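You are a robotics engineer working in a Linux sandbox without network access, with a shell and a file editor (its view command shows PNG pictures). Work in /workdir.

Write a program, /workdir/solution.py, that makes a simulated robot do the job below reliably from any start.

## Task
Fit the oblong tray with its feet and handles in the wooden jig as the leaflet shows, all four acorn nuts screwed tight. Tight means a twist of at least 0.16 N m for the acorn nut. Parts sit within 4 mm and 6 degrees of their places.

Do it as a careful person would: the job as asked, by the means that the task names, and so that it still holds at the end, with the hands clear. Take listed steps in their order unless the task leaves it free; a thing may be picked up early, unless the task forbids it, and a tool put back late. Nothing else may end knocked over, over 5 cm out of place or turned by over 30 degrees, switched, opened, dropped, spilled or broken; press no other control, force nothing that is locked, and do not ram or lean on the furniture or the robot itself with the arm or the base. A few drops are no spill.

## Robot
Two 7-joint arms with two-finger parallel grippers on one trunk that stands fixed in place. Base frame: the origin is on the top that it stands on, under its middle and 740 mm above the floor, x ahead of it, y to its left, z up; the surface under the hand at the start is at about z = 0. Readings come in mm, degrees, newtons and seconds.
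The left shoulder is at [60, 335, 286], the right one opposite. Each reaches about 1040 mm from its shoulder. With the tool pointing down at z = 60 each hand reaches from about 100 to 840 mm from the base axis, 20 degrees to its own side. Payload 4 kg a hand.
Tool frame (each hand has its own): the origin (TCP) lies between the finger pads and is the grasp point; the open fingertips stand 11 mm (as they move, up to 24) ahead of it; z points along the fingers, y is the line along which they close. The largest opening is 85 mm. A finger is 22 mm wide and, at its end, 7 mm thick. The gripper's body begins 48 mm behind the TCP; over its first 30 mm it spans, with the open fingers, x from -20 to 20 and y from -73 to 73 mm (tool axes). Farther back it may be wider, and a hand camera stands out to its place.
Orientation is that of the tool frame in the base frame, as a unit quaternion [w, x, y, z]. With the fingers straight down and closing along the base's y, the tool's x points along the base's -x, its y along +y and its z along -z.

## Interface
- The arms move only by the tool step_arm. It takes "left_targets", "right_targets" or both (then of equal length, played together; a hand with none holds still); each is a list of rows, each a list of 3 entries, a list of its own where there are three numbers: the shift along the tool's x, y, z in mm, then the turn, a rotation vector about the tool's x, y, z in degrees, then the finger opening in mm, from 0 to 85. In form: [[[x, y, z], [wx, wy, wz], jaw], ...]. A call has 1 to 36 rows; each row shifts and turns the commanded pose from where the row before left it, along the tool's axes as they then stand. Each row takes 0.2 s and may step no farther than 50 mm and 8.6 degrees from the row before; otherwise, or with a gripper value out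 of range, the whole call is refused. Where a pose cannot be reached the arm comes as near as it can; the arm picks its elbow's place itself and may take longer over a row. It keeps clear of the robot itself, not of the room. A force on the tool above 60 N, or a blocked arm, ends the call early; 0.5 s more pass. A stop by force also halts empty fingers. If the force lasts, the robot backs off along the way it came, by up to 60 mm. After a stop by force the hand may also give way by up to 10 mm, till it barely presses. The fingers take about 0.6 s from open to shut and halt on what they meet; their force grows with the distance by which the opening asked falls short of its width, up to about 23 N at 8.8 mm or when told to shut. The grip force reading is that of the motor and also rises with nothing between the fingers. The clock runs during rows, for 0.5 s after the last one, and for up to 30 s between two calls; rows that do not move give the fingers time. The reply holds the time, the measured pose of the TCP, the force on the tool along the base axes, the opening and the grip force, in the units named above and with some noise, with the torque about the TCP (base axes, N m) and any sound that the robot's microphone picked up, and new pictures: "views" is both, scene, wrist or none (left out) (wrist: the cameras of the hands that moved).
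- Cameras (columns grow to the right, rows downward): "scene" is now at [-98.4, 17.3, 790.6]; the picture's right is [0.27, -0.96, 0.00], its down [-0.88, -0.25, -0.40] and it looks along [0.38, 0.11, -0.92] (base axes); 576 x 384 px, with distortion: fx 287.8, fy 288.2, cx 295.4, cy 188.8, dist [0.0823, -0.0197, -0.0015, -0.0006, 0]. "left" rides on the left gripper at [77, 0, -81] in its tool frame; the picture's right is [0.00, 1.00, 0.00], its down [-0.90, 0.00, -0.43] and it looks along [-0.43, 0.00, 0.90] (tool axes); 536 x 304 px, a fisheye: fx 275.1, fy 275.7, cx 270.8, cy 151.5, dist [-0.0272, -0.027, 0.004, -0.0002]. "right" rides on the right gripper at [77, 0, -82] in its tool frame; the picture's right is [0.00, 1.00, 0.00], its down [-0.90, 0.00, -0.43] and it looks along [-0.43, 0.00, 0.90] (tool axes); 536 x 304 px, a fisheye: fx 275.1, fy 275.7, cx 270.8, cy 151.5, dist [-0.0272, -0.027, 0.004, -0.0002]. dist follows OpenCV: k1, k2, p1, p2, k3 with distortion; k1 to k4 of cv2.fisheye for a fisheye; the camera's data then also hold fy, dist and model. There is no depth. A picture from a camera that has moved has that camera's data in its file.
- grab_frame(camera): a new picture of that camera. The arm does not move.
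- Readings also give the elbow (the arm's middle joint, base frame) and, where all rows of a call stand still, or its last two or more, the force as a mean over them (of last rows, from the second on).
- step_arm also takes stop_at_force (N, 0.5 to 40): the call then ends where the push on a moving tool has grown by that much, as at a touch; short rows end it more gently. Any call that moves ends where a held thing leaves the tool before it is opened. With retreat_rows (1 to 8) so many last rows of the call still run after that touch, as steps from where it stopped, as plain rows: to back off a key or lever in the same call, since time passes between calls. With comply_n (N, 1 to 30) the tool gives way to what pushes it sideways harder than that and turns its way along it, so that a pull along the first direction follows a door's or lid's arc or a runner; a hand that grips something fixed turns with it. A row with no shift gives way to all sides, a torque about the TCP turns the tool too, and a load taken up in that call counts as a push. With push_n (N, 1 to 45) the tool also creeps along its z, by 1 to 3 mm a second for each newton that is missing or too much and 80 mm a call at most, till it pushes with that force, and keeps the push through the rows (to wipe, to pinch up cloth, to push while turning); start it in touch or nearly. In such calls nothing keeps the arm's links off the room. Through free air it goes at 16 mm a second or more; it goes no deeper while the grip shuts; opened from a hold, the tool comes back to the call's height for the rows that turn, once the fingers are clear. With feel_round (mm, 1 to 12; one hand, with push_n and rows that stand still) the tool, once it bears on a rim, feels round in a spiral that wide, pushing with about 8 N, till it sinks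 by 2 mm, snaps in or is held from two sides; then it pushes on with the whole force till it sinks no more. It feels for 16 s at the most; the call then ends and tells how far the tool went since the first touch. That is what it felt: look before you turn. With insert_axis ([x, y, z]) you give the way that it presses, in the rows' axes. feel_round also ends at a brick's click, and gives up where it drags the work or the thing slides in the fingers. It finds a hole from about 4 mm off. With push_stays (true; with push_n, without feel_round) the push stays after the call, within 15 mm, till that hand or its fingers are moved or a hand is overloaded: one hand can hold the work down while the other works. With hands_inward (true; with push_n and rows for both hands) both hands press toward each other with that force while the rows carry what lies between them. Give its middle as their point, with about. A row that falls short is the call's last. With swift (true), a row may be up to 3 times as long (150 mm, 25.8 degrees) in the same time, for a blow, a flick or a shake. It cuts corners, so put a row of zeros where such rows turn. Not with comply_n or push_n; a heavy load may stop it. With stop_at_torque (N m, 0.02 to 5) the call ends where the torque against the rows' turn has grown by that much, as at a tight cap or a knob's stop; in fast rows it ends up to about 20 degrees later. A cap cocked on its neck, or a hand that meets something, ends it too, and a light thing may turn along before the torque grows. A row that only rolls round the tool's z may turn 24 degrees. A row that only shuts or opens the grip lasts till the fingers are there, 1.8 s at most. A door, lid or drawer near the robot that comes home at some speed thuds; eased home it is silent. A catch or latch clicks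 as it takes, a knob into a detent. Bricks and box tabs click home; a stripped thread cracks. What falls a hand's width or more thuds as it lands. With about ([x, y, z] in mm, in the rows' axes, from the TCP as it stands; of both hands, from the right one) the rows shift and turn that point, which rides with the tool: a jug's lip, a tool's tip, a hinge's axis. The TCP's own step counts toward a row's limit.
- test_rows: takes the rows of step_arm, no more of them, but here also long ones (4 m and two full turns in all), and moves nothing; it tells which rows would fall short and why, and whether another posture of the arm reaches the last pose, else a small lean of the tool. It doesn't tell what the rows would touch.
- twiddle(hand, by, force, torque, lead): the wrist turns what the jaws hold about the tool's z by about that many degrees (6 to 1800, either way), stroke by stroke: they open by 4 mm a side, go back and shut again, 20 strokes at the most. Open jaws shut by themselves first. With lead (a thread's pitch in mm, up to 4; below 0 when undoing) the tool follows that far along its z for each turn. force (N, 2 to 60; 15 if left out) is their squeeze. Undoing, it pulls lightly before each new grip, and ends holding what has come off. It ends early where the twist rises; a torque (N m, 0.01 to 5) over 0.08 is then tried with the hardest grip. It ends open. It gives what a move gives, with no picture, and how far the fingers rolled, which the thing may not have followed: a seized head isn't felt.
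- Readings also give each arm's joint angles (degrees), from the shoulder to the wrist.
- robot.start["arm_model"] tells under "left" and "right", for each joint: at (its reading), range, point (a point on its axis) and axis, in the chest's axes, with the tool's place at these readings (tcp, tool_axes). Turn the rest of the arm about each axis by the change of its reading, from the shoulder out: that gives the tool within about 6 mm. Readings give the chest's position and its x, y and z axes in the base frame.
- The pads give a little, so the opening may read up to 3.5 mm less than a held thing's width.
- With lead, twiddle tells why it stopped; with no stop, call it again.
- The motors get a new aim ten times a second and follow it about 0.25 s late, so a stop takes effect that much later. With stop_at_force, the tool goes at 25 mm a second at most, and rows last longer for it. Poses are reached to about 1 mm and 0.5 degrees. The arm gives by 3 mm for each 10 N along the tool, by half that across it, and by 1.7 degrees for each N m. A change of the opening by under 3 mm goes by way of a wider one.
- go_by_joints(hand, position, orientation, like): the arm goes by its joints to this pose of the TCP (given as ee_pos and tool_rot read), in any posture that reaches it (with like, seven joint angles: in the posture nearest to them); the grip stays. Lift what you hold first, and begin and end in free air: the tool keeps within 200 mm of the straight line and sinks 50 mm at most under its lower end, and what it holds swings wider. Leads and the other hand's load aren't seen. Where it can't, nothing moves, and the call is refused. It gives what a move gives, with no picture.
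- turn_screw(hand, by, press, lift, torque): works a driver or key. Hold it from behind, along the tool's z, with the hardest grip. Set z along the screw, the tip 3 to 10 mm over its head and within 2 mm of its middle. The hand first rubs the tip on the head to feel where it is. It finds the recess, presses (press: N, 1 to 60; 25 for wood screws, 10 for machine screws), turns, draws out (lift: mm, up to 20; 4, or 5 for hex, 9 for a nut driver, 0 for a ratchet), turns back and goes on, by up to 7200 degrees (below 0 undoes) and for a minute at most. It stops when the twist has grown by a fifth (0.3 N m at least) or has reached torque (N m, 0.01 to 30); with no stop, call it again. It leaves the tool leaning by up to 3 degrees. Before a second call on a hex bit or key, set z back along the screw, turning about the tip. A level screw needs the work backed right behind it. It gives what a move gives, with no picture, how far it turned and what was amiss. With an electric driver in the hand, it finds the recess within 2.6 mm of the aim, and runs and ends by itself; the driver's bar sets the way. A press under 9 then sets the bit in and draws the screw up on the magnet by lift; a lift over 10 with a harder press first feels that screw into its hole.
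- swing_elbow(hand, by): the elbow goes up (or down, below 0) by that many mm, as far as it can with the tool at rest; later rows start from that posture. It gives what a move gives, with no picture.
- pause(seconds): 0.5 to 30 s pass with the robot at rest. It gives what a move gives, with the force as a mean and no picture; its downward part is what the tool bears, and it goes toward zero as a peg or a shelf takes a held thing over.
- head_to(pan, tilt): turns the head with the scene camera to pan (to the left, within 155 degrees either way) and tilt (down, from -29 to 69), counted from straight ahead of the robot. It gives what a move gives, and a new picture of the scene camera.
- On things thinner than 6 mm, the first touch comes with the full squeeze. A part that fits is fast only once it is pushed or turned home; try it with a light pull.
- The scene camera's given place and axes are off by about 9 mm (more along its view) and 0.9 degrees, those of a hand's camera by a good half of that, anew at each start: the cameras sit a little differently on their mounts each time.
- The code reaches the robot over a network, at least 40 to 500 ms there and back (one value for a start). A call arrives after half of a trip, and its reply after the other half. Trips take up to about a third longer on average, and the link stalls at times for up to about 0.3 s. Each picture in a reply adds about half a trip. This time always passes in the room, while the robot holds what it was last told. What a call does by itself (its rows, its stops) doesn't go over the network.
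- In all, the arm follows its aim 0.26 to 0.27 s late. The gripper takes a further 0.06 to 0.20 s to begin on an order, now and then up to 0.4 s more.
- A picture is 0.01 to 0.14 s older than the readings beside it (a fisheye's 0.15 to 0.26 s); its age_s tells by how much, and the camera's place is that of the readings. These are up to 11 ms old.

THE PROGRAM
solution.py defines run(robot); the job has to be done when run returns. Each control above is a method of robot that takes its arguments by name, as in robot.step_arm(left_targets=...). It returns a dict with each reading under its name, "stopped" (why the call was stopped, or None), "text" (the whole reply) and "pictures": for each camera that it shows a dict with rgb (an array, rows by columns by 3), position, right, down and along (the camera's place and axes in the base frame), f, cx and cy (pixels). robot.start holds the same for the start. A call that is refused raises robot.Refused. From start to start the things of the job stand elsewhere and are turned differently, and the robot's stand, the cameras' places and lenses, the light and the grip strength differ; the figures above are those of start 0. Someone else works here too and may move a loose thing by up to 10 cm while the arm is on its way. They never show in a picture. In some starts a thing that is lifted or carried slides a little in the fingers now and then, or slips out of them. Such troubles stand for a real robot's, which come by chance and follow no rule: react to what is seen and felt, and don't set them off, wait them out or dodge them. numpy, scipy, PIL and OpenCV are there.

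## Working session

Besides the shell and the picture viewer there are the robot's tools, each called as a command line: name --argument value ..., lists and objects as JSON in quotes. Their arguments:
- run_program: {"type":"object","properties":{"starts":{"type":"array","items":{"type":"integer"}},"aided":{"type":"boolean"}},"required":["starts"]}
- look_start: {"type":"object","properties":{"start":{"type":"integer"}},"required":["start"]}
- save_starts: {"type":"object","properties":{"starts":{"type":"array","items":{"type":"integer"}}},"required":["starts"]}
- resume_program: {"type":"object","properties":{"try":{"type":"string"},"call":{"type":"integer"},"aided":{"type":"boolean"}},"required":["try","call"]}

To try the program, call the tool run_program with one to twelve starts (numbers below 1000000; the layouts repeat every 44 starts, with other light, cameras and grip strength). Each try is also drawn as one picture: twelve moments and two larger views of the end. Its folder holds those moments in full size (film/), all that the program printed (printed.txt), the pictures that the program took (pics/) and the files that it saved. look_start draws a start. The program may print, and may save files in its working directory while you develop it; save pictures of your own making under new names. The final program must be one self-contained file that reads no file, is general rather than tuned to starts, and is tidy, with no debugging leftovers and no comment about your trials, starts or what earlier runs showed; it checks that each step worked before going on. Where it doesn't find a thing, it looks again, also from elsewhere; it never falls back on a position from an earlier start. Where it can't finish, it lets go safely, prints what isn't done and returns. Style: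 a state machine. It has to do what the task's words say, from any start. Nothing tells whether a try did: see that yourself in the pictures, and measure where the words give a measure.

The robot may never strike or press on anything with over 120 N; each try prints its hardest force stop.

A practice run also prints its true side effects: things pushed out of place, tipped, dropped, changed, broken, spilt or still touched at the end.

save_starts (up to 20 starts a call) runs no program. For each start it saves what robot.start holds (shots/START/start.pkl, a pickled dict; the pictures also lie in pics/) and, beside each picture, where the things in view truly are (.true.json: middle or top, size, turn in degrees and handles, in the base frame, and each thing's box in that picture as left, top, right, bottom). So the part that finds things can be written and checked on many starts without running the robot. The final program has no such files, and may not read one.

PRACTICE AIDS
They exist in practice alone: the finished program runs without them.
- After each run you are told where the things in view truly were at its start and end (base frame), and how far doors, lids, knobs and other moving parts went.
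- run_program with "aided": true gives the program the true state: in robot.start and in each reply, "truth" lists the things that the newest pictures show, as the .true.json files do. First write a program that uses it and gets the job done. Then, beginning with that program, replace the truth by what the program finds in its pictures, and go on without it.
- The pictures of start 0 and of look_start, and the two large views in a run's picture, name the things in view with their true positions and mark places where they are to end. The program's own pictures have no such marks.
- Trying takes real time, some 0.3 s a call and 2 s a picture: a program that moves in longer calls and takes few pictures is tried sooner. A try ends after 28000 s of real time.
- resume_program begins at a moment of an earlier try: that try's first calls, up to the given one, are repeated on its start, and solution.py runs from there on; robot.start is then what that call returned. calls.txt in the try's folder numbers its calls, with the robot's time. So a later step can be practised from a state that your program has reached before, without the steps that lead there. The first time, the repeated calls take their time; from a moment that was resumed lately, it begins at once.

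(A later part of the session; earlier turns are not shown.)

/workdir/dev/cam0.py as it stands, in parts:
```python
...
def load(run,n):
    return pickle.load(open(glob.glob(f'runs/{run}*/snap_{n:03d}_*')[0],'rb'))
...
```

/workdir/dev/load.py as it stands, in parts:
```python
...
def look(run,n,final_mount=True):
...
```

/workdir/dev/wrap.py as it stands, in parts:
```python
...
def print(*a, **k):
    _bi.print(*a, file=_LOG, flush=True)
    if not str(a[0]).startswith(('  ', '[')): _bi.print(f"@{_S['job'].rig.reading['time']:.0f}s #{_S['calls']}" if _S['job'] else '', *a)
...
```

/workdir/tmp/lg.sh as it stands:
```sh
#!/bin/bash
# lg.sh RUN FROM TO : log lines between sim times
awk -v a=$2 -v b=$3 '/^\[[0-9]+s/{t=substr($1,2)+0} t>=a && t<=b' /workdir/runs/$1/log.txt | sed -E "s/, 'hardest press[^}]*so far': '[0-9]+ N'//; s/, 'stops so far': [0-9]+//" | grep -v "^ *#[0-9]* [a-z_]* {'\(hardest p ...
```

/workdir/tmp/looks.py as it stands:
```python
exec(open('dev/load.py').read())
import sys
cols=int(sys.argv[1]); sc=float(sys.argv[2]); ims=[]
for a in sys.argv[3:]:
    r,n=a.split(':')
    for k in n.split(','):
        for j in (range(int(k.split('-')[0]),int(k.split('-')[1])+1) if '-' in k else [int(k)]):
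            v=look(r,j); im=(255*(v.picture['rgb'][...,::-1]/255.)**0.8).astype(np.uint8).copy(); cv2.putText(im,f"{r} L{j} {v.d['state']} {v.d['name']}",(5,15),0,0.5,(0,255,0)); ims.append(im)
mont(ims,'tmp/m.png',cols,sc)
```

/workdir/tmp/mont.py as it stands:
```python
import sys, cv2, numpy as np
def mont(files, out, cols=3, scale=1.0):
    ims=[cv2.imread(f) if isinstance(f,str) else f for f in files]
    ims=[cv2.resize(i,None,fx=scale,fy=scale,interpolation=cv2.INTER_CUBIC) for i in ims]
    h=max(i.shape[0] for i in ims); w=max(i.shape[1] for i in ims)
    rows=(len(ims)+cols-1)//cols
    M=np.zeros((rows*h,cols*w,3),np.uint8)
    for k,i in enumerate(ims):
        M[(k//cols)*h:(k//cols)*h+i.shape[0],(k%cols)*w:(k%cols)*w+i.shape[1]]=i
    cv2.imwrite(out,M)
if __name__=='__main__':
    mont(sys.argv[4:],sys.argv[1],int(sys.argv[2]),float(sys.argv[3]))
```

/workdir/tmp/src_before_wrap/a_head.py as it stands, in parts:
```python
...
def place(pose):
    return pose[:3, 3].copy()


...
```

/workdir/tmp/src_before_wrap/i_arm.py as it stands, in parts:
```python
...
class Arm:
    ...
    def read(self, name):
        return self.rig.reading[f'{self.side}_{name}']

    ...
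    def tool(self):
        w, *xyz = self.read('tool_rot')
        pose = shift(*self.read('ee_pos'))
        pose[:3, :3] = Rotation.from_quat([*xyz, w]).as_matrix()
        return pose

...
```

```bash
cd /workdir && cat src/k_spot.py
```

```text
# ---------------------------------------------------------------- spotting the small parts

WELL_SEEN = 0.55

# How each part can rest on a level surface: the slope of its axis, and the height of its origin.
RESTS = {'foot': ((0, 0), (90, 11.4)), 'nut': ((0, 0), (89, 11.6), (119, 19.2)), 'handle': ((0, 0), (95.5, 10.2))}
SLOPES = {'foot': (0, 35, 62, 90, 120), 'nut': (0, 45, 89, 119), 'handle': (0, 40, 70, 95.5, 120)}


def resting(kind, slope, height, yaw):
    """A part's pose on a level surface, with its middle over the origin."""
    pose = upright(0, 0, height, yaw) @ turn(y=slope)
    return shift(*carry(pose, middle(kind)) * (-1, -1, 0)) @ pose


def yaws_of(kind, slope):
    """Turns about the upright that are close enough together for a fit to start from."""
    if slope:
        return range(0, 360, {'foot': 24, 'nut': 45, 'handle': 12}[kind])
    return {'foot': (0, 30, 60), 'nut': (0,), 'handle': range(0, 180, 10)}[kind]


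def outline_pixels(lens, kind, pose):
    pixels = lens.project(carry(pose, np.vstack(SHAPES[kind])))
    return np.split(pixels, np.cumsum([len(piece) for piece in SHAPES[kind]])[:-1])


def paint(pieces, size):
    image = np.zeros(size, np.uint8)
    for pixels in pieces:
        cv2.fillConvexPoly(image, cv2.convexHull(np.round(pixels * 8).astype(np.int32)), 1, shift=3)
    return image


def shadow(lens, thing, margin):
    """The pixels that a thing covers, with a margin round them."""
    image = paint(outline_pixels(lens, thing.kind, thing.pose), (lens.height, lens.width))
    return cv2.dilate(image, np.ones((2 * margin + 1, 2 * margin + 1))) > 0


def evidence_of(view, bench):
    """For each pixel: 1 where it shows a loose part, -1 where it doesn't, 0 where the view can't tell."""
    lens, size = view.lens, view.clear.shape
    rays = lens.rays(np.stack(np.meshgrid(np.arange(1, size[1], 3), np.arange(1, size[0], 3)), -1))

    def hits(z):
        return place(lens.pose) + rays * ((z - lens.pose[2, 3]) / np.minimum(rays[..., 2:], -1e-3))

    def grown(mask):
        mask = cv2.dilate(mask.astype(np.uint8), np.ones((3, 3)))
        return cv2.resize(mask, size[::-1], interpolation=cv2.INTER_NEAREST) > 0

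    blind = (plan_value(bench.top, hits(10)) < 8) | behind_leaflet(bench.leaflet, place(lens.pose), hits(0))
    on_jig = bench.over_jig(hits(0)) | bench.over_jig(hits(JIG_TOP))
    on_tray = np.zeros_like(on_jig)
    for tray in bench.parts('tray'):
        floor, band, rim = (tray_radius(tray.pose, hits(tray.pose[2, 3] + z)) for z in (0, 12, 23))
        on_tray |= (floor < 0.93) | (rim < 1.03)
        blind |= ((band < 0.96) | (rim < 1.02)) & ((band > 0.93) | (rim > 0.97))     # the rim's band is of brass too
    plain = 2 * np.maximum(view.contrast('part'), view.likeness('speck') * (not lens.fisheye)) - 1
    strict = np.maximum(2 * view.likeness('bare brass') - 1, view.likeness('glare') - 1)
    evidence = np.where(grown(on_jig | on_tray), strict, plain) * (view.clear & ~grown(blind))
    for slot in bench.slots:
        if slot.filled and slot.kind != 'tray':
            evidence[shadow(lens, slot, 3) & ~grown(on_tray & (slot.kind == 'foot'))] = 0
    return evidence.astype(np.float32)


def unclaimed(evidence, lens, bench):
    """The evidence without that of the parts that are sure."""
    evidence = evidence.copy()
    for part in bench.small_parts():
        if part.sure:
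            evidence[shadow(lens, part, 2)] = 0
    return evidence


def patches_of(evidence):
    return cv2.morphologyEx((evidence > 0).astype(np.uint8), cv2.MORPH_CLOSE, np.ones((3, 3)))


def agreement(evidence, lens, kind, pose):
    """How much evidence a part's silhouette covers, and what share of it can be seen."""
    covered = evidence[paint(outline_pixels(lens, kind, pose), evidence.shape) > 0]
    area = max(len(covered), 1)
    return covered.sum() - 0.1 * np.count_nonzero(covered == 0), covered.sum() / area, np.count_nonzero(covered) / area


class Blob:
    """A patch of a view's evidence, at a scale at which silhouettes are quickly tried on it."""

    def __init__(self, view, evidence, mask):
        self.lens, self.centre = view.lens, vec(columns.mean(), rows.mean())
        self.zoom = 0.7 / view.sharpness(self.lens.on_level(self.centre, 15))
        self.corner = vec(columns.min(), rows.min()) - 100 / self.zoom
        self.size = (vec(np.ptp(columns), np.ptp(rows)) * self.zoom + 200).astype(int)
        own = np.where(cv2.dilate(mask.astype(np.uint8), np.ones((5, 5))) > 0, evidence, np.minimum(evidence, 0))
        self.patch = cv2.warpAffine(own, np.c_[np.eye(2), -self.corner] * self.zoom, tuple(self.size)) - 0.08

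    def cover(self, kind, pose):
        """How much of the evidence a silhouette covers where it fits best, and the pixel of the part's middle there."""
        pieces = [pixels * self.zoom for pixels in outline_pixels(self.lens, kind, pose)]
        low, high = np.vstack(pieces).min(0), np.vstack(pieces).max(0)
        template = paint([pixels - low for pixels in pieces], np.minimum(high - low + 2, self.size)[::-1].astype(int))
        _, gain, _, where = cv2.minMaxLoc(cv2.matchTemplate(self.patch, template.astype(np.float32), cv2.TM_CCORR))
        return gain, self.lens.project(carry(pose, middle(kind))) + self.corner + (where - low) / self.zoom


def guesses(blob, bench):
    """For each kind, standing and lying, the pose on a level surface whose silhouette covers most of a blob."""
    levels = {0.0, JIG_TOP, *(tray.pose[2, 3] + TRAY_FLOOR for tray in bench.parts('tray'))}
    for (kind, rests), level in itertools.product(RESTS.items(), levels):
        for rest in rests[:2]:
            poses = [resting(kind, *rest, yaw) for yaw in yaws_of(kind, rest[0])]
            height = level + carry(poses[0], middle(kind))[2]
            spot = blob.lens.on_level(blob.centre, height)
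            if level in bench.level(spot + box((-12, 12), (-12, 12), (0,))):
                gain, pixel, pose = max(((*blob.cover(kind, shift(*spot[:2], level) @ pose), pose) for pose in poses),
                                        key=lambda guess: guess[0])
                yield gain, kind, shift(*blob.lens.on_level(pixel, height)[:2], level) @ pose


def identify(view, bench, evidence, blob):
    """The part that explains most of a blob, or None; one that stands is the likelier.

    Its quality runs from about 0.2 for a glimpse to over 1 for a close look.
    """
    options = sorted(((gain * (1 if tilt_of(pose) < 45 else 0.8), kind, pose)
                      for gain, kind, pose in guesses(Blob(view, evidence, blob), bench)), key=lambda guess: -guess[0])
    best, most = None, 0
    for gain, kind, pose in options[:4]:
        if gain > max(40, 0.6 * options[0][0]):
            sharpness = view.sharpness(place(pose))
            found = fit(kind, pose, [view], FLAT * (1, 1, 1, 1, 1, 3), (2 + 3 * sharpness, 3, 2, 1.5))
            gain, purity, seen = agreement(evidence, view.lens, kind, found.pose)
            gain *= (1 + found.match) * (1 if tilt_of(pose) < 45 else 0.8)
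            rests = abs(bench.level(carry(found.pose, middle(kind))) - underside(kind, pose)) < 5
            if gain > most and rests and purity > 0.4 * seen and found.match > 0.4:
                best, most = Thing(kind, found.pose, min(sharpness, 1.4) * found.match * seen * found.seen), gain
    return best


def spot(view, bench, evidence, wanted):
    """The parts that the view shows where wanted(point) holds; brass that fits no shape is a faint hint."""
    evidence, open_blobs, sightings = evidence.copy(), patches_of(evidence), []
    for _ in range(30):
        count, labels, statistics, centres = cv2.connectedComponentsWithStats(open_blobs)
        points = view.lens.on_level(centres[1:], 15) if count > 1 else []
        areas = [area / view.sharpness(point) ** 2 * wanted(point) for area, point in zip(statistics[1:, 4], points)]
        if max(areas, default=0) < 110:
            break
        blob, point = labels == 1 + np.argmax(areas), points[np.argmax(areas)]
        sighting = identify(view, bench, evidence, blob)
        if sighting:
            sightings.append(sighting)
            explained = shadow(view.lens, sighting, 1)
            evidence[explained] = 0
            blob = explained if np.any(blob & explained) else blob
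        elif view.lens.fisheye and max(areas) * view.likeness('bare brass')[blob].mean() > 90:
            level = float(bench.level(point))
            sightings.append(Thing('nut', shift(*view.lens.on_level(view.lens.project(point), level + 15)[:2], level)))
        open_blobs[blob] = 0
        if sighting and view.lens.fisheye:
            open_blobs = cv2.morphologyEx(open_blobs, cv2.MORPH_OPEN, np.ones((2, 2)))
    return sightings


def overlap(one, other):
    """Whether two parts claim the same room."""
    first, second = (carry_balls(part.pose, part_balls(part.kind)) for part in (one, other))
    return np.min(cdist(first[:, :2], second[:, :2]) - first[:, 3:] - second[:, 3]) < -6


def notice(view, bench, wanted):
    """Brings the bench's small loose parts up to date with a view; once things may have fallen, it only gives hints."""
    evidence = evidence_of(view, bench)
    for hint in [part for part in bench.small_parts() if not part.sure and wanted(place(part.pose))]:
        _, purity, seen = agreement(evidence, view.lens, hint.kind, hint.pose)
        pixel = view.lens.project(hint.centre)
        if seen > 0.6 and purity < -0.5 * seen and np.all((pixel > 8) & (pixel < vec(*evidence.shape[::-1]) - 8)):
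            bench.loose.remove(hint)
    for sighting in spot(view, bench, evidence if bench.untouched else unclaimed(evidence, view.lens, bench), wanted):
        rivals = [part for part in bench.small_parts() if overlap(part, sighting)]
        if all(sighting.quality > min(0.7, part.quality) and (bench.untouched or not part.sure) for part in rivals):
            kept = min(rivals, key=lambda part: apart(part.pose, sighting.pose), default=sighting)
            kept.kind, kept.pose, kept.quality = sighting.kind, sighting.pose, sighting.quality
            kept.sure = bench.untouched and kept.quality >= WELL_SEEN and not kept.astray
            bench.loose = [part for part in bench.loose if part not in rivals] + [kept]


# ---------------------------------------------------------------- making out a part from several sides

def blob_near(view, evidence, point):
    """The largest blob of evidence round a point, or None."""
    _, labels, statistics, centres = cv2.connectedComponentsWithStats(patches_of(evidence))
    scale = view.sharpness(point)
    distances = np.linalg.norm(centres - view.lens.project(point), axis=1) / scale
    areas = statistics[:, 4] / scale ** 2 * ramp(distances, 60, 15)
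    areas[0] = 0
    return Blob(view, evidence, labels == areas.argmax()) if areas.max() > 80 else None


def crossing(blobs, pixels, near):
    """The point that comes nearest to the rays through a pixel of each blob's view."""
    rays = [blob.lens.rays(pixel) for blob, pixel in zip(blobs, pixels)]
    normals = [np.eye(3) - np.outer(ray, ray) for ray in rays]
    pulls = [normal @ place(blob.lens.pose) for normal, blob in zip(normals, blobs)]
    return np.linalg.solve(sum(normals) + 1e-3 * np.eye(3), sum(pulls) + 1e-3 * near)


def rough_poses(blobs, point):
    """The kinds and poses whose silhouettes cover most of the blobs."""
    centre, options = crossing(blobs, [blob.centre for blob in blobs], point), []
    for kind, slopes in SLOPES.items():
        for slope, yaw in ((slope, yaw) for slope in slopes for yaw in yaws_of(kind, slope)):
            pose = turn(z=yaw) @ turn(y=slope) @ shift(*-middle(kind))
            gains, pixels = zip(*[blob.cover(kind, shift(*centre) @ pose) for blob in blobs])
            options.append((sum(gains), kind, shift(*crossing(blobs, pixels, point)) @ pose))
    options.sort(key=lambda option: -option[0])
    return [(kind, pose) for gain, kind, pose in options[:12] if gain >= 0.85 * options[0][0]]


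def at_rest(views, bench, kind, found):
    """A fitted pose, brought flat onto the surface under it if it stands on the table or the views allow that."""
    centre, axis = carry(found.pose, middle(kind)), found.pose[:3, 2]
    slope, height = min(RESTS[kind], key=lambda rest: abs(rest[0] - tilt_of(found.pose)))
    yaw = np.degrees(np.arctan2(axis[1], axis[0])) if slope else yaw_of(found.pose)
    pose = shift(*centre[:2], float(bench.level(centre))) @ resting(kind, slope, height, yaw)
    sinks = abs(carry(pose, middle(kind))[2] - centre[2])
    if abs(slope - tilt_of(found.pose)) < (22 if kind == 'nut' else 12) and sinks < 4.5:
        flat = fit(kind, pose, views, FLAT, (3, 2, 1.5))
        if flat.match > found.match - 0.12 or not Thing(kind, pose).astray:
            return flat.pose
    return found.pose


def examine(views, bench, point):
    """The small part near a point, however it lies; None if the views show none."""
    evidences = [unclaimed(evidence_of(view, bench), view.lens, bench) for view in views]
    blobs = [blob for blob in map(blob_near, views, evidences, itertools.repeat(point)) if blob]
    best, most = None, 0
    for kind, pose in rough_poses(blobs, point) if len(blobs) > 1 else []:
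        found = fit(kind, pose, views, (5, 5, 5, 15, 15, 15), (5, 3, 2, 1.5, 1.5))
        gains, purities, _ = zip(*[agreement(evidence, view.lens, kind, found.pose)
                                   for evidence, view in zip(evidences, views)])
        gain = sum(gain / view.sharpness(point) ** 2 for gain, view in zip(gains, views)) * (found.snug + 0.3)
        likely = found.match > 0.55 and np.mean(purities) > 0.15 and -5 < underside(kind, found.pose) < CLUTTER
        if likely and gain > most:
            best, most = (kind, found), gain
    return best and Thing(best[0], at_rest(views, bench, *best), best[1].match)


def examine_tray(views, pose):
    """The tray, which lies about at that pose, on the table or on top of something; None if the views don't show it."""
    starts = [pose]
    for view in views:
        found, eye = search(view, 'tray', cells_near(place(pose), 170)), place(view.lens.pose)
        starts += [shift(*(eye - place(found.pose)) * z / eye[2]) @ found.pose for z in (0, 25, 50) if found]
    found = max((fit('tray', start, views, (20, 20, 20, 6, 6, 6), (24, 16, 10, 6, 4, 3, 2, 1.5)) for start in starts),
                key=lambda found: found.match)
    pose = found.pose
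    if abs(pose[2, 3]) < 6 and tilt_of(pose) < 3:
        pose = fit('tray', upright(*place(pose)[:2], 0, yaw_of(pose)), views, FLAT, (8, 5, 3, 2, 1.5)).pose
    return Thing('tray', pose, found.match) if found.match > 0.45 else None


def relocate(view, part):
    """The pose of a part that should be where it was last seen; None if the view shows that it isn't there."""
    if part.kind == 'tray':
        found = fit('tray', part.pose, [view], FLAT, (24, 16, 10, 6, 4, 3, 2, 1.5))
        distance, angle = gap(found.pose, part.pose)
        return part.pose if found.match > 0.35 and distance < 10 and angle < 4 else None
    if part.astray:
        found = fit(part.kind, part.pose, [view], (2, 2, 2, 3, 3, 3))
        return part.pose if found.match > 0.5 and gap(found.pose, part.pose)[0] < 5 or found.seen < 0.2 else None
    starts = [shift(x, y) @ part.pose @ turn(z=yaw) for x, y in ((0, 0), (3, 0), (-3, 0), (0, 3), (0, -3))
              for yaw in ((0, 30, -30) if part.kind == 'foot' else (0,))]
    found = max((fit(part.kind, start, [view], FLAT * (1, 1, 1, 1, 1, 3), (7, 4, 2, 1.5)) for start in starts),
                key=lambda found: found.snug)
    if found.seen < 0.2:
        return part.pose
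    pose = found.pose if part.kind != 'nut' else upright(*place(found.pose), yaw_of(part.pose))
    return pose if found.match > 0.6 else None
```

```bash
cd /workdir && bash tmp/lg.sh 033_start56 660 860 230 | grep -v "stroke T"; echo ...; bash tmp/lg.sh 033_start56 1080 1222 230
```

```text
[664s #335 cpu52] release
      fit shows L57 foot (380.5 -102.2 11.0 y90.4 t0.0) m0.68 s1.00 d[-1.  -0.5  0.   0.   0.   0.4] err[-1.5 -0.2 -0.5 y0.4 T0 z11]
[670s #339 cpu52] choose
[670s #339 cpu52] inspect
      fit shows L58 foot (277.7 102.2 11.0 y90.0 t0.0) m0.80 s1.00 d[ 0.3 -0.   0.   0.   0.  -0. ] err[-0.3 0.2 -0.5 y0.0 T0 z11]
      fit shows L58 foot (382.4 101.6 11.0 y90.5 t0.0) m0.82 s1.00 d[ 1.  -0.7  0.   0.   0.   0.5] err[0.4 -0.4 -0.5 y0.5 T0 z11]
      fit shows L58 foot (277.4 -103.9 11.0 y89.6 t0.0) m0.67 s0.98 d[-0.1 -2.2  0.   0.   0.  -0.4] err[-0.6 -1.9 -0.5 y-1.4 T0 z11]
      fit shows L58 foot (382.0 -103.2 11.0 y90.1 t0.0) m0.55 s1.00 d[ 0.4 -1.5  0.   0.   0.   0. ] err[-0.0 -1.2 -0.5 y0.1 T0 z11]
      spot L58 
[676s #343 cpu52] choose
HARNESS rescue handle (473.0 -68.5 0.0 y49.8 t0.0) w47 cost 0.6 z [-0.2 -0.2 -1. ] goal (464.0 -392.0 1.7 y4.8 t0.0)
[676s #344 cpu54] approach
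      relocate L59 handle was err[1.0 -0.5 -0.7 y-0.2 T0 z0] -> (471.7 -67.4 0.0 y49.8 t0.0) err[-0.3 0.6 -0.7 y-0.2 T0 z0]
[686s #348 cpu54] grasp
the fingers have missed the handle
[695s #352 cpu54] recover
[700s #354 cpu54] choose
[700s #354 cpu54] take_stock
[700s #354 cpu54] study
      fit at_rest L60 handle (471.3 -67.0 0.0 y49.9 t0.0) m0.81 s1.00 d[ 0.2  0.3  0.   0.   0.  -0.1] err[-0.7 -0.0 -0.7 y-0.1 T0 z0]
      examine L[60, 61] at [472. -67.  24.] -> handle (471.3 -67.0 0.0 y49.9 t0.0) q0.87 err[-0.7 -0.0 -0.7 y-0.1 T0 z0]
      spot L60 nut q0.58 (444 -347 0) err[-0.9 1.9 -0.5 y-0.0 T0 z0]
      spot L61 
[749s #363 cpu106] take_stock
[749s #363 cpu106] study
      fit at_rest L62 nut (444.2 -348.5 0.0 y-1.3 t0.0) m0.95 s1.00 d[ 0.   0.   0.   0.   0.  -0.1] err[-0.8 0.5 -0.5 y-0.0 T0 z0]
      examine L[62, 63] at [ 444. -347.   14.] -> nut (444.2 -348.5 0.0 y-1.3 t0.0) q0.97 err[-0.8 0.5 -0.5 y-0.0 T0 z0]
      fit at_rest L62 nut (444.3 -348.5 0.0 y-2.3 t0.0) m0.94 s1.00 d[0.1 0.  0.  0.  0.  0.4] err[-0.7 0.5 -0.5 y-0.0 T0 z0]
      examine L[62, 63, 64] at [ 444. -347.   14.] -> nut (444.3 -348.5 0.0 y-2.3 t0.0) q0.95 err[-0.7 0.5 -0.5 y-0.0 T0 z0]
      spot L62 
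      spot L63 
      spot L64 
[781s #378 cpu108] take_stock
      stock nut (77.3 -104.6 0.0 y-0.5 t0.0) q0.65 sure
      stock handle (273.6 -301.0 0.0 y123.0 t0.0) q0.68 sure
      stock nut (51.0 -210.4 0.0 y-1.4 t0.0) q0.64 sure
      stock nut (330.9 -173.7 0.0 y3.0 t0.0) q1.12 sure
      stock tray (327.2 312.1 0.0 y93.2 t0.0) q1.00 sure
      stock nut (390.2 -324.0 0.0 y-1.2 t0.0) q0.80 sure
      stock handle (471.3 -67.0 0.0 y49.9 t0.0) q1.00 sure
      stock nut (444.3 -348.5 0.0 y-2.3 t0.0) q1.00 sure
[781s #378 cpu108] choose
[781s #378 cpu108] inspect
      fit shows L65 foot (278.3 105.0 11.0 y90.4 t0.0) m0.69 s1.00 d[0.9 2.8 0.  0.  0.  0.4] err[0.3 3.0 -0.5 y0.4 T0 z11]
      fit shows L66 foot (277.4 101.9 11.0 y90.2 t0.0) m0.77 s1.00 d[ 0.  -0.3  0.   0.   0.   0.2] err[-0.6 -0.1 -0.5 y0.2 T0 z11]
      fit shows L65 foot (382.2 103.5 11.0 y90.1 t0.0) m0.63 s0.66 d[0.7 1.2 0.  0.  0.  0.1] err[0.2 1.5 -0.5 y0.1 T0 z11]
      fit shows L65 foot (277.5 -101.6 11.0 y90.3 t0.0) m0.73 s1.00 d[-0.   0.2  0.   0.   0.   0.3] err[-0.5 0.4 -0.5 y-0.7 T0 z11]
      fit shows L65 foot (382.5 -101.3 11.0 y89.3 t0.0) m0.90 s1.00 d[ 1.   0.4  0.   0.   0.  -0.7] err[0.5 0.7 -0.5 y-0.7 T0 z11]
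      spot L65 
[802s #388 cpu108] choose
      plan nut (330.9 -173.7 0.0 y3.0 t0.0) q1.12 -> None: left cost 0.1 skew 0.0 goal (464.0 -232.0 0.0 y0.0 t0.0)
[806s #390 cpu110] approach
      relocate L67 nut was err[-0.1 0.3 -0.5 y-0.0 T0 z0] -> (330.9 -174.1 0.0 y3.0 t0.0) err[-0.1 -0.1 -0.5 y-0.0 T0 z0]
[811s #394 cpu110] grasp
      fit gripped L68 nut (330.2 -174.5 0.0 y4.0 t0.0) m0.84 s0.58 d[-0.6 -0.4  0.   0.   0.   1. ] err[-0.8 -0.5 -0.5 y-0.0 T0 z0]
[824s #401 cpu110] carry
[828s #403 cpu110] set_down
      HELD nut  err[-0.4 -0.6 0.4 y-0.0 T0 z26] w 23.6 23.6
      lowered: off goal [-0.6  0.1 -0.1 -0.3  0.1  0.1] F[-1.0, 0.4, 0.8] w23.6 touch
[840s #409 cpu110] choose
      plan handle (471.3 -67.0 0.0 y49.9 t0.0) q1.00 -> None: left cost 0.1 skew 0.0 goal (592.0 312.0 0.0 y90.0 t0.0)
[840s #410 cpu111] approach
      relocate L70 handle was err[-0.7 -0.0 -0.7 y-0.1 T0 z0] -> (471.0 -67.1 0.0 y49.9 t0.0) err[-1.0 -0.1 -0.7 y-0.1 T0 z0]
[846s #414 cpu111] grasp
      fit gripped L71 handle (470.4 -67.2 0.0 y50.2 t0.0) m0.93 s0.57 d[-0.6 -0.2  0.   0.   0.   0.2] err[-0.6 0.8 -1.7 y0.2 T2 z0]
[859s #421 cpu111] carry
...
[1091s #539 cpu115] choose
HARNESS rescue nut (77.3 -104.6 0.0 y-0.5 t0.0) w23.5 cost 0.4 z [ 0.2  0.1 -1. ] goal (336.0 -264.0 0.0 y-0.5 t0.0)
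[1091s #540 cpu121] approach
      relocate L92 nut was err[1.3 0.4 -0.5 y-0.0 T0 z0] -> (75.4 -104.9 0.0 y-0.5 t0.0) err[-0.6 0.1 -0.5 y-0.0 T0 z0]
[1104s #544 cpu121] grasp
      fit gripped L93 nut (74.6 -104.1 0.0 y-1.8 t0.0) m0.81 s0.59 d[-0.8  0.8  0.   0.   0.  -1.3] err[-0.4 -0.1 -0.5 y-0.0 T1 z0]
[1117s #551 cpu121] carry
[1122s #553 cpu121] set_down
      HELD nut  err[-0.4 0.3 0.3 y-0.0 T1 z24] w 23.7 23.7
      lowered: off goal [-1.1 -1.1 -0.1  0.   0.2  0.1] F[-0.2, 0.1, 1.3] w23.7 touch
[1135s #559 cpu121] choose
[1135s #559 cpu121] take_stock
[1135s #559 cpu121] study
      fit at_rest L95 nut (334.7 -265.1 0.0 y-0.4 t0.0) m0.94 s1.00 d[-0.   0.1  0.   0.   0.   1.3] err[-0.3 -0.1 -0.5 y-0.0 T0 z0]
      examine L[95, 96] at [ 335. -265.   14.] -> nut (334.7 -265.1 0.0 y-0.4 t0.0) q0.94 err[-0.3 -0.1 -0.5 y-0.0 T0 z0]
      fit at_rest L95 nut (334.9 -265.1 0.0 y0.3 t0.0) m0.93 s1.00 d[0.  0.1 0.  0.  0.  0.6] err[-0.1 -0.1 -0.5 y-0.0 T0 z0]
      examine L[95, 96, 97] at [ 335. -265.   14.] -> nut (334.9 -265.1 0.0 y0.3 t0.0) q0.93 err[-0.1 -0.1 -0.5 y-0.0 T0 z0]
      spot L95 nut q0.58 (462 -232 0) err[-1.7 0.2 -0.5 y-0.0 T0 z0] | nut q0.00 (273 -153 46) err[-61.6 112.2 45.5 y-0.0 T0 z0]
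      spot L96 nut q0.88 (463 -231 0) err[-1.1 0.7 -0.5 y-0.0 T0 z0]
      spot L97 
[1161s #573 cpu123] take_stock
[1161s #573 cpu123] study
      fit at_rest L98 nut (463.4 -231.3 0.0 y-179.7 t0.0) m0.94 s1.00 d[-0.3 -0.1  0.   0.   0.   1.1] err[-0.6 0.7 -0.5 y-0.0 T0 z0]
      examine L[98, 99] at [ 463. -231.   14.] -> nut (463.4 -231.3 0.0 y-179.7 t0.0) q0.96 err[-0.6 0.7 -0.5 y-0.0 T0 z0]
      fit at_rest L98 nut (463.4 -231.1 0.0 y0.8 t0.0) m0.94 s1.00 d[-0.4  0.   0.   0.   0.   0.7] err[-0.6 0.9 -0.5 y-0.0 T0 z0]
      examine L[98, 99, 100] at [ 463. -231.   14.] -> nut (463.4 -231.1 0.0 y0.8 t0.0) q0.97 err[-0.6 0.9 -0.5 y-0.0 T0 z0]
      spot L98 
      spot L99 nut q0.00 (381 -161 46) err[-82.9 71.2 45.5 y-0.0 T0 z0] | nut q0.00 (306 -163 46) err[-29.3 101.6 45.5 y-0.0 T0 z0]
      spot L100 
[1198s #587 cpu125] take_stock
      stock nut (51.0 -210.4 0.0 y-1.4 t0.0) q0.64 sure
      stock nut (390.2 -324.0 0.0 y-1.2 t0.0) q0.80 sure
      stock nut (444.3 -348.5 0.0 y-2.3 t0.0) q1.00 sure
      stock nut (334.9 -265.1 0.0 y0.3 t0.0) q1.00 sure
      stock nut (463.4 -231.1 0.0 y0.8 t0.0) q1.00 sure
      stock nut (305.7 -163.4 46.0 y0.0 t0.0) q0.00 
[1198s #587 cpu125] choose
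      plan nut (334.9 -265.1 0.0 y0.3 t0.0) q1.00 -> nut 1: right cost 1.1 skew 0.2 goal (277.4 102.2 56.0 y150.0 t0.0)
[1203s #589 cpu127] approach
      relocate L101 nut was err[-0.1 -0.1 -0.5 y-0.0 T0 z0] -> (334.8 -265.3 0.0 y0.3 t0.0) err[-0.2 -0.3 -0.5 y-0.0 T0 z0]
[1210s #593 cpu127] grasp
      fit gripped L102 nut (334.2 -264.3 0.0 y-0.1 t0.0) m0.98 s0.59 d[-0.6  1.   0.   0.   0.  -0.4] err[0.2 -0.3 -0.5 y-0.0 T0 z0]
```

```bash
cd /workdir && bash tmp/lg.sh 033_start56 1610 1790 230; python3 tmp/looks.py 3 1.0 033_start56:103,106,107,141,142,143,150,151,152
```

```text
[1615s #800 cpu147] choose
      plan nut (494.9 215.5 0.0 y-137.7 t0.0) q1.00 -> nut 1: right cost 0.5 skew 0.2 goal (277.4 102.2 56.0 y-120.0 t0.0)
[1626s #804 cpu148] approach
      relocate L138 nut was err[-1.1 0.5 -0.5 y-0.0 T0 z0] -> (495.4 215.1 0.0 y-137.7 t0.0) err[-0.6 0.1 -0.5 y-0.0 T0 z0]
[1634s #808 cpu148] grasp
      fit gripped L139 nut (495.2 214.8 0.0 y-137.0 t0.0) m0.90 s0.60 d[-0.2 -0.3  0.   0.   0.   0.7] err[-0.8 -0.2 -0.5 y-0.0 T0 z0]
[1648s #815 cpu148] carry
[1651s #817 cpu148] seat
      HELD nut  err[-0.5 -0.4 -1.9 y-0.0 T2 z83] w 23.7 23.7
      lowered: off goal [ 0.6  3.3 25.8 -0.2 -0.5 -0.3] F[-0.6, -1.3, 1.2] w23.7 touch
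      lowered: off goal [ 0.8  3.9 26.1 -0.2  0.  -0.4] F[0.3, -0.5, 0.7] w23.7 touch
[1659s #822 cpu148] carry
[1662s #826 cpu148] seat
      HELD nut  err[-0.2 -0.7 -4.2 y-0.0 T6 z83] w 23.7 23.7
      lowered: off goal [ 1.9  4.3 22.4  0.6 -0.2  0. ] F[1.2, 0.3, 0.3] w23.2 touch
      lowered: off goal [ 2.1  4.5 22.4  0.6 -0.2  0. ] F[-0.1, 0.8, 0.6] w23.2 touch
the nut 1 does not go in
[1670s #831 cpu148] recover
[1670s #831 cpu148] put_away
[1674s #833 cpu149] carry
[1677s #835 cpu149] set_down
      HELD nut  err[-0.9 -0.0 -6.5 y0.0 T11 z29] w 23.2 23.7
      lowered: off goal [-0.6  1.2 -1.7 -0.1  0.1 -0. ] F[-0.3, -0.4, -0.1] w23.2 touch
[1690s #841 cpu149] choose
[1690s #841 cpu149] take_stock
[1690s #841 cpu149] study
      fit at_rest L144 nut (396.1 249.5 0.0 y-2.4 t0.0) m0.96 s1.00 d[-0.3 -0.   0.   0.   0.   0.2] err[-0.9 0.5 -0.5 y-0.0 T0 z0]
      examine L[144, 145] at [399. 249.  13.] -> nut (396.1 249.5 0.0 y-2.4 t0.0) q0.96 err[-0.9 0.5 -0.5 y-0.0 T0 z0]
      fit at_rest L144 nut (396.2 249.3 0.0 y-5.0 t0.0) m0.93 s1.00 d[-0.1  0.   0.   0.   0.  -0.7] err[-0.8 0.3 -0.5 y-0.0 T0 z0]
      examine L[144, 145, 146] at [399. 249.  13.] -> nut (396.2 249.3 0.0 y-5.0 t0.0) q0.93 err[-0.8 0.3 -0.5 y-0.0 T0 z0]
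      spot L144 nut-lying q0.34 (277 77 58) err[-3.9 -10.4 -12.1 y0.0 T0 z56]
      spot L145 
      spot L146 nut-lying q0.27 (195 75 12) err[-80.2 -40.7 -58.1 y0.0 T0 z56]
[1719s #855 cpu151] take_stock
      stock nut (51.0 -210.4 0.0 y-1.4 t0.0) q0.64 sure
      stock nut (390.2 -324.0 0.0 y-1.2 t0.0) q0.80 sure
      stock nut (444.3 -348.5 0.0 y-2.3 t0.0) q1.00 sure
      stock nut (396.2 249.3 0.0 y-5.0 t0.0) q1.00 sure
      stock nut (277.4 77.5 57.6 y103.2 t89.0) q0.34 
      stock nut (194.8 75.5 11.6 y-78.0 t89.0) q0.27 
[1719s #855 cpu151] choose
[1719s #855 cpu151] inspect
      fit shows L147 handle (328.5 107.7 46.0 y94.5 t0.0) m0.47 s0.50 d[-0.9  5.5  0.   0.   0.   4.4] err[-0.5 -1.3 -3.7 y-1.5 T5 z46]
      fit shows L148 handle (328.7 108.8 46.0 y97.0 t0.0) m0.59 s1.00 d[-0.7  6.6  0.   0.   0.   6.9] err[-0.3 -0.2 -3.7 y1.0 T5 z46]
      fit shows L149 handle (330.3 103.2 46.0 y88.7 t0.0) m0.14 s1.00 d[ 0.9  0.9  0.   0.   0.  -1.4] err[1.3 -5.8 -3.7 y-7.3 T5 z46]
      fit shows L150 handle (331.1 105.3 46.0 y95.0 t0.0) m0.46 s1.00 d[1.7 3.  0.  0.  0.  4.9] err[2.1 -3.7 -3.7 y-1.0 T5 z46]
      fit shows L147 handle (329.5 -101.7 46.0 y90.0 t0.0) m0.00 s0.63 d[0. 0. 0. 0. 0. 0.] err[-11.5 -85.7 4.3 y-16.0 T99 z50]
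      fit shows L151 handle (329.5 -101.7 46.0 y90.0 t0.0) m0.00 s1.00 d[0. 0. 0. 0. 0. 0.] err[-11.5 -85.7 4.3 y-16.0 T99 z50]
      fit shows L152 handle (329.5 -100.7 46.0 y89.5 t0.0) m0.01 s1.00 d[ 0.   1.   0.   0.   0.  -0.6] err[-11.5 -84.7 4.3 y-16.5 T99 z50]
      fit shows L153 handle (329.5 -101.7 46.0 y90.0 t0.0) m0.00 s1.00 d[0. 0. 0. 0. 0. 0.] err[-11.5 -85.7 4.3 y-16.0 T99 z50]
the handle 2 has not stayed in its place
[1784s #887 cpu152] recover
[1784s #887 cpu152] choose
[1784s #887 cpu152] take_stock
[1784s #887 cpu152] study
      fit shows L154 nut (277.5 -101.8 56.0 y90.0 t0.0) m0.00 s0.42 d[0. 0. 0. 0. 0. 0.] err[-0.5 -203.8 0.5 y-0.0 T0 z56]
      fit shows L155 nut (276.2 -101.7 56.0 y90.0 t0.0) m0.06 s0.80 d[-1.3  0.1  0.   0.   0.   0. ] err[-1.8 -203.7 0.5 y-0.0 T0 z56]
      fit shows L154 nut (381.5 -101.7 56.0 y90.0 t0.0) m0.00 s0.31 d[0. 0. 0. 0. 0. 0.] err[103.5 -203.7 0.5 y-0.0 T0 z56]
      fit shows L155 nut (381.5 -101.7 56.0 y90.0 t0.0) m0.00 s1.00 d[0. 0. 0. 0. 0. 0.] err[103.5 -203.7 0.5 y-0.0 T0 z56]
      examine L[154, 155] at [ 330. -102.   70.] -> NONE
      fit shows L154 nut (277.5 -101.8 56.0 y90.0 t0.0) m0.00 s0.42 d[0. 0. 0. 0. 0. 0.] err[-0.5 -203.8 0.5 y-0.0 T0 z56]
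      fit shows L155 nut (276.2 -101.7 56.0 y90.0 t0.0) m0.06 s0.80 d[-1.3  0.1  0.   0.   0.   0. ] err[-1.8 -203.7 0.5 y-0.0 T0 z56]
      fit shows L156 nut (275.9 -102.6 56.0 y90.0 t0.0) m0.08 s1.00 d[-1.6 -0.9  0.   0.   0.   0. ] err[-2.1 -204.6 0.5 y-0.0 T0 z56]
      fit shows L154 nut (381.5 -101.7 56.0 y90.0 t0.0) m0.00 s0.31 d[0. 0. 0. 0. 0. 0.] err[103.5 -203.7 0.5 y-0.0 T0 z56]
      fit shows L155 nut (381.5 -101.7 56.0 y90.0 t0.0) m0.00 s1.00 d[0. 0. 0. 0. 0. 0.] err[103.5 -203.7 0.5 y-0.0 T0 z56]
      fit shows L156 nut (381.5 -101.7 56.0 y90.0 t0.0) m0.00 s1.00 d[0. 0. 0. 0. 0. 0.] err[103.5 -203.7 0.5 y-0.0 T0 z56]
      examine L[154, 155, 156] at [ 330. -102.   70.] -> NONE
      spot L154 nut q0.00 (243 146 0) err[-35.1 44.3 -55.5 y-0.0 T0 z56]
      spot L155 nut-lying q0.37 (308 -30 58) err[44.9 -132.5 -12.1 y-0.0 T0 z56] | foot-lying q0.28 (356 -19 57) err[-3.4 75.8 22.4 y-18.9 T0 z11] | nut q0.00 (290 -33 46) err[12.0 -134.8 -9.5 y-0.0 T0 z56] | nut q0.00 (381 -128 4
      spot L156 nut q0.00 (339 -16 46) err[60.5 -118.1 -9.5 y-0.0 T0 z56] | nut q0.20 (331 183 0) err[-66.0 -65.5 -0.5 y-0.0 T0 z0] | nut q0.00 (255 -100 46) err[-23.4 -202.0 -9.5 y-0.0 T0 z56]
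```

View /workdir/tmp/m.png

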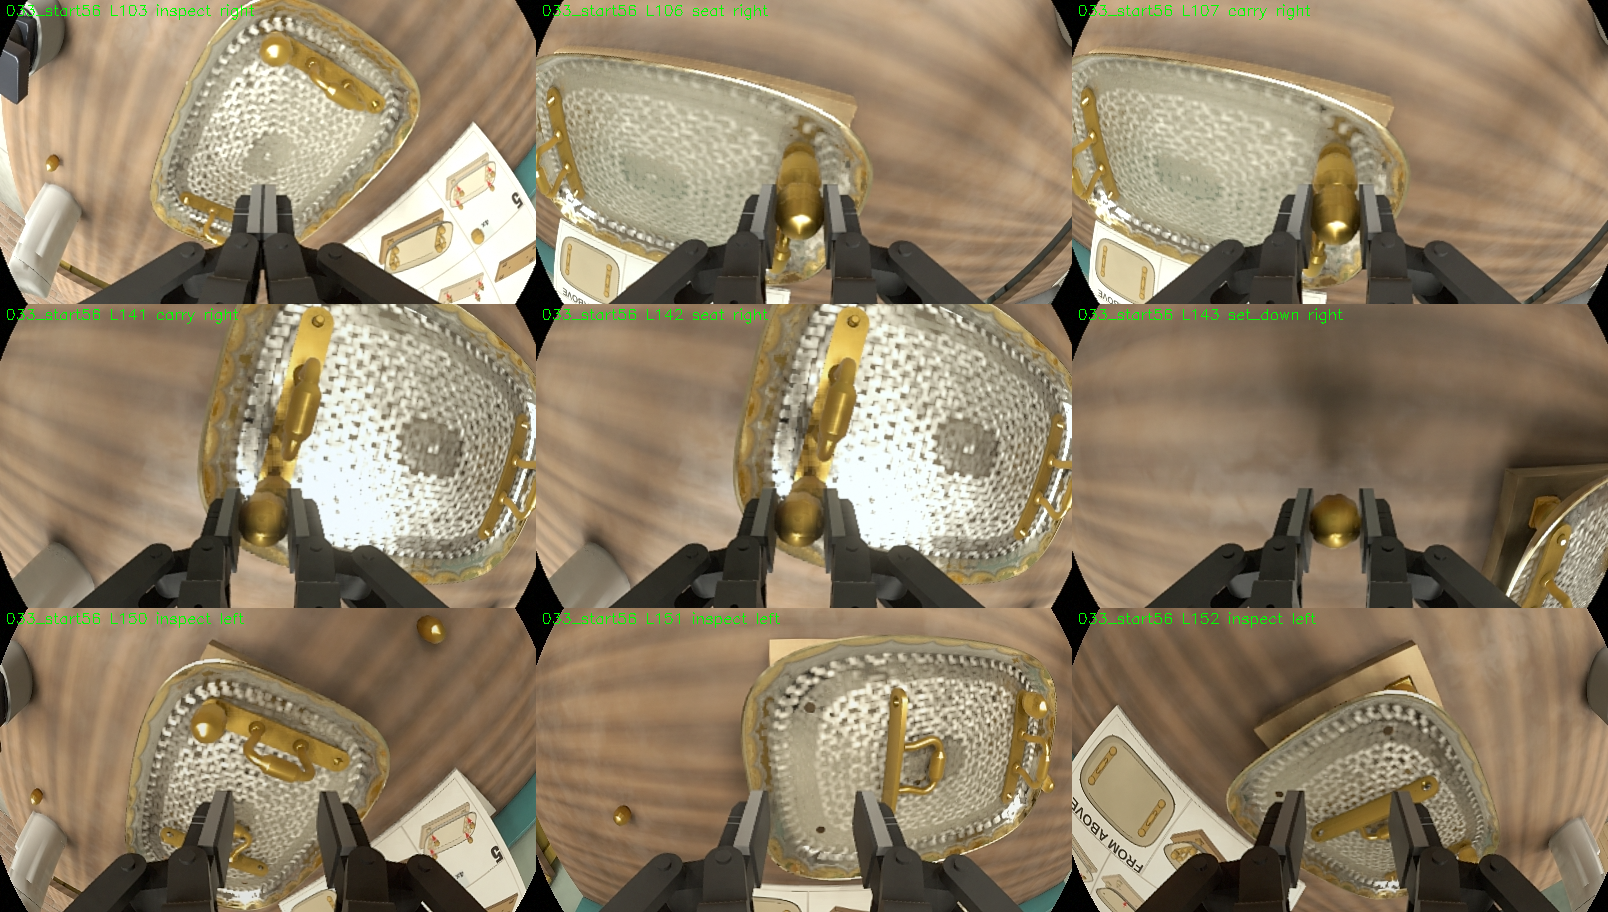

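```bash
cd /workdir && awk '/^\[[0-9]+s/{t=substr($1,2)+0} t>=1662 && t<=1719' runs/033_start56/log.txt | cut -c1-260 | head -60; sed -n 826,856p runs/033_start56/calls.txt | tr '\n' ';'; python3 tmp/looks.py 3 1.0 033_start56:142-147; python3 - <<'E'
exec(open('/workdir/dev/load.py').read())
for n in range(140,148):
    v=look('033_start56',n); print(n,v.d['name'],v.d['state'],v.d['last']['time'],place(v.tool).round(),v.tool[:3,2].round(2),v.tool[:3,0].round(2),[(t['name'][5:],t['centre'],t['yaw']) for t in v.truth if 'oblong' in t['name'] or 'handle' in t['name']])
E
```

```text
[1662s #826 cpu148] seat
      HELD nut  err[-0.2 -0.7 -4.2 y-0.0 T6 z83] w 23.7 23.7
      lowered: off goal [ 1.9  4.3 22.4  0.6 -0.2  0. ] F[1.2, 0.3, 0.3] w23.2 touch
      lowered: off goal [ 2.1  4.5 22.4  0.6 -0.2  0. ] F[-0.1, 0.8, 0.6] w23.2 touch
the nut 1 does not go in
[1670s #831 cpu148] recover
[1670s #831 cpu148] put_away
[1674s #833 cpu149] carry
[1677s #835 cpu149] set_down
      HELD nut  err[-0.9 -0.0 -6.5 y0.0 T11 z29] w 23.2 23.7
      lowered: off goal [-0.6  1.2 -1.7 -0.1  0.1 -0. ] F[-0.3, -0.4, -0.1] w23.2 touch
[1690s #841 cpu149] choose
[1690s #841 cpu149] take_stock
[1690s #841 cpu149] study
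      fit at_rest L144 nut (396.1 249.5 0.0 y-2.4 t0.0) m0.96 s1.00 d[-0.3 -0.   0.   0.   0.   0.2] err[-0.9 0.5 -0.5 y-0.0 T0 z0]
      examine L[144, 145] at [399. 249.  13.] -> nut (396.1 249.5 0.0 y-2.4 t0.0) q0.96 err[-0.9 0.5 -0.5 y-0.0 T0 z0]
      fit at_rest L144 nut (396.2 249.3 0.0 y-5.0 t0.0) m0.93 s1.00 d[-0.1  0.   0.   0.   0.  -0.7] err[-0.8 0.3 -0.5 y-0.0 T0 z0]
      examine L[144, 145, 146] at [399. 249.  13.] -> nut (396.2 249.3 0.0 y-5.0 t0.0) q0.93 err[-0.8 0.3 -0.5 y-0.0 T0 z0]
      spot L144 nut-lying q0.34 (277 77 58) err[-3.9 -10.4 -12.1 y0.0 T0 z56]
      spot L145 
      spot L146 nut-lying q0.27 (195 75 12) err[-80.2 -40.7 -58.1 y0.0 T0 z56]
[1719s #855 cpu151] take_stock
      stock nut (51.0 -210.4 0.0 y-1.4 t0.0) q0.64 sure
      stock nut (390.2 -324.0 0.0 y-1.2 t0.0) q0.80 sure
      stock nut (444.3 -348.5 0.0 y-2.3 t0.0) q1.00 sure
      stock nut (396.2 249.3 0.0 y-5.0 t0.0) q1.00 sure
      stock nut (277.4 77.5 57.6 y103.2 t89.0) q0.34 
      stock nut (194.8 75.5 11.6 y-78.0 t89.0) q0.27 
[1719s #855 cpu151] choose
[1719s #855 cpu151] inspect
      fit shows L147 handle (328.5 107.7 46.0 y94.5 t0.0) m0.47 s0.50 d[-0.9  5.5  0.   0.   0.   4.4] err[-0.5 -1.3 -3.7 y-1.5 T5 z46]
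      fit shows L148 handle (328.7 108.8 46.0 y97.0 t0.0) m0.59 s1.00 d[-0.7  6.6  0.   0.   0.   6.9] err[-0.3 -0.2 -3.7 y1.0 T5 z46]
      fit shows L149 handle (330.3 103.2 46.0 y88.7 t0.0) m0.14 s1.00 d[ 0.9  0.9  0.   0.   0.  -1.4] err[1.3 -5.8 -3.7 y-7.3 T5 z46]
      fit shows L150 handle (331.1 105.3 46.0 y95.0 t0.0) m0.46 s1.00 d[1.7 3.  0.  0.  0.  4.9] err[2.1 -3.7 -3.7 y-1.0 T5 z46]
      fit shows L147 handle (329.5 -101.7 46.0 y90.0 t0.0) m0.00 s0.63 d[0. 0. 0. 0. 0. 0.] err[-11.5 -85.7 4.3 y-16.0 T99 z50]
      fit shows L151 handle (329.5 -101.7 46.0 y90.0 t0.0) m0.00 s1.00 d[0. 0. 0. 0. 0. 0.] err[-11.5 -85.7 4.3 y-16.0 T99 z50]
      swing {'hand': 'left', 'by': 16.630123502127276} now off 49.0
      fit shows L152 handle (329.5 -100.7 46.0 y89.5 t0.0) m0.01 s1.00 d[ 0.   1.   0.   0.   0.  -0.6] err[-11.5 -84.7 4.3 y-16.5 T99 z50]
      fit shows L153 handle (329.5 -101.7 46.0 y90.0 t0.0) m0.00 s1.00 d[0. 0. 0. 0. 0. 0.] err[-11.5 -85.7 4.3 y-16.0 T99 z50]
the handle 2 has not stayed in its place
826 1662.7 s grab_frame;827 1664.7 s pause;828 1665.2 s grab_frame;829 1667.1 s step_arm;830 1668.8 s step_arm;831 1670.2 s step_arm;832 1671.2 s test_rows;833 1674.5 s step_arm;834 1675.0 s test_rows;835 1677.1 s step_arm;836 1678.9 s pause;837 1679.5 s grab_frame;838 1682.0 s step_arm;839 1685.8 s step_arm;840 1687.3 s step_arm;841 1689.7 s step_arm;842 1690.3 s test_rows;843 1695.6 s step_arm;844 1697.3 s pause;845 1697.8 s grab_frame;846 1698.7 s test_rows;847 1704.7 s step_arm;848 1705.3 s test_rows;849 1710.2 s step_arm;850 1711.9 s pause;851 1712.4 s grab_frame;852 1713.8 s test_rows;853 1717.3 s step_arm;854 1719.0 s pause;855 1719.5 s grab_frame;856 1721.3 s test_rows;140 right seat 1653.1 [277. 106. 109.] [ 0.17  0.04 -0.98] [0.95 0.24 0.18] [('g tray',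 [329.0, 0.0, 55.0], 90.0), ('handle', [331.0, 103.0, 72.0], -90.0), ('handle', [330.0, -102.0, 71.0], -90.0)]
141 right carry 1662.2 [277. 106. 108.] [ 0.17  0.06 -0.98] [0.95 0.24 0.18] [('g tray', [329.0, 0.0, 55.0], 90.0), ('handle', [330.0, 102.0, 71.0], -90.0), ('handle', [330.0, -102.0, 71.0], -90.0)]
142 right seat 1664.7 [277. 106. 107.] [ 0.17  0.05 -0.98] [0.95 0.24 0.18] [('g tray', [329.0, 0.0, 55.0], 90.0), ('handle', [330.0, 102.0, 71.0], -90.0), ('handle', [330.0, -102.0, 71.0], -90.0)]
143 right set_down 1678.9 [400. 249.  53.] [ 0.17  0.   -0.99] [ 0.99 -0.01  0.17] [('g tray', [339.0, 5.0, 65.0], 96.0), ('handle', [329.0, 109.0, 74.0], -84.0), ('handle', [341.0, -16.0, 66.0], 106.0)]
144 right study 1697.3 [386. 258. 130.] [ 0. -0. -1.] [-0.87  0.5  -0.  ] [('g tray', [339.0, 5.0, 65.0], 96.0), ('handle', [329.0, 109.0, 74.0], -84.0), ('handle', [341.0, -16.0, 66.0], 106.0)]
145 left study 1711.9 [375. 213. 124.] [ 0.11  0.19 -0.98] [-0.49 -0.84 -0.22] [('g tray', [339.0, 5.0, 65.0], 96.0), ('handle', [329.0, 109.0, 74.0], -84.0), ('handle', [341.0, -16.0, 66.0], 106.0)]
146 left study 1719.0 [417. 241. 128.] [-0.  0. -1.] [ 0.87 -0.5  -0.  ] [('g tray', [339.0, 5.0, 65.0], 96.0), ('handle', [329.0, 109.0, 74.0], -84.0), ('handle', [341.0, -16.0, 66.0], 106.0)]
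147 left inspect 1726.5 [365. -65. 189.] [-0.1   0.19 -0.98] [ 0.49 -0.85 -0.22] [('g tray', [339.0, 5.0, 65.0], 96.0), ('handle', [329.0, 109.0, 74.0], -84.0), ('handle', [341.0, -16.0, 66.0], 106.0)]
```

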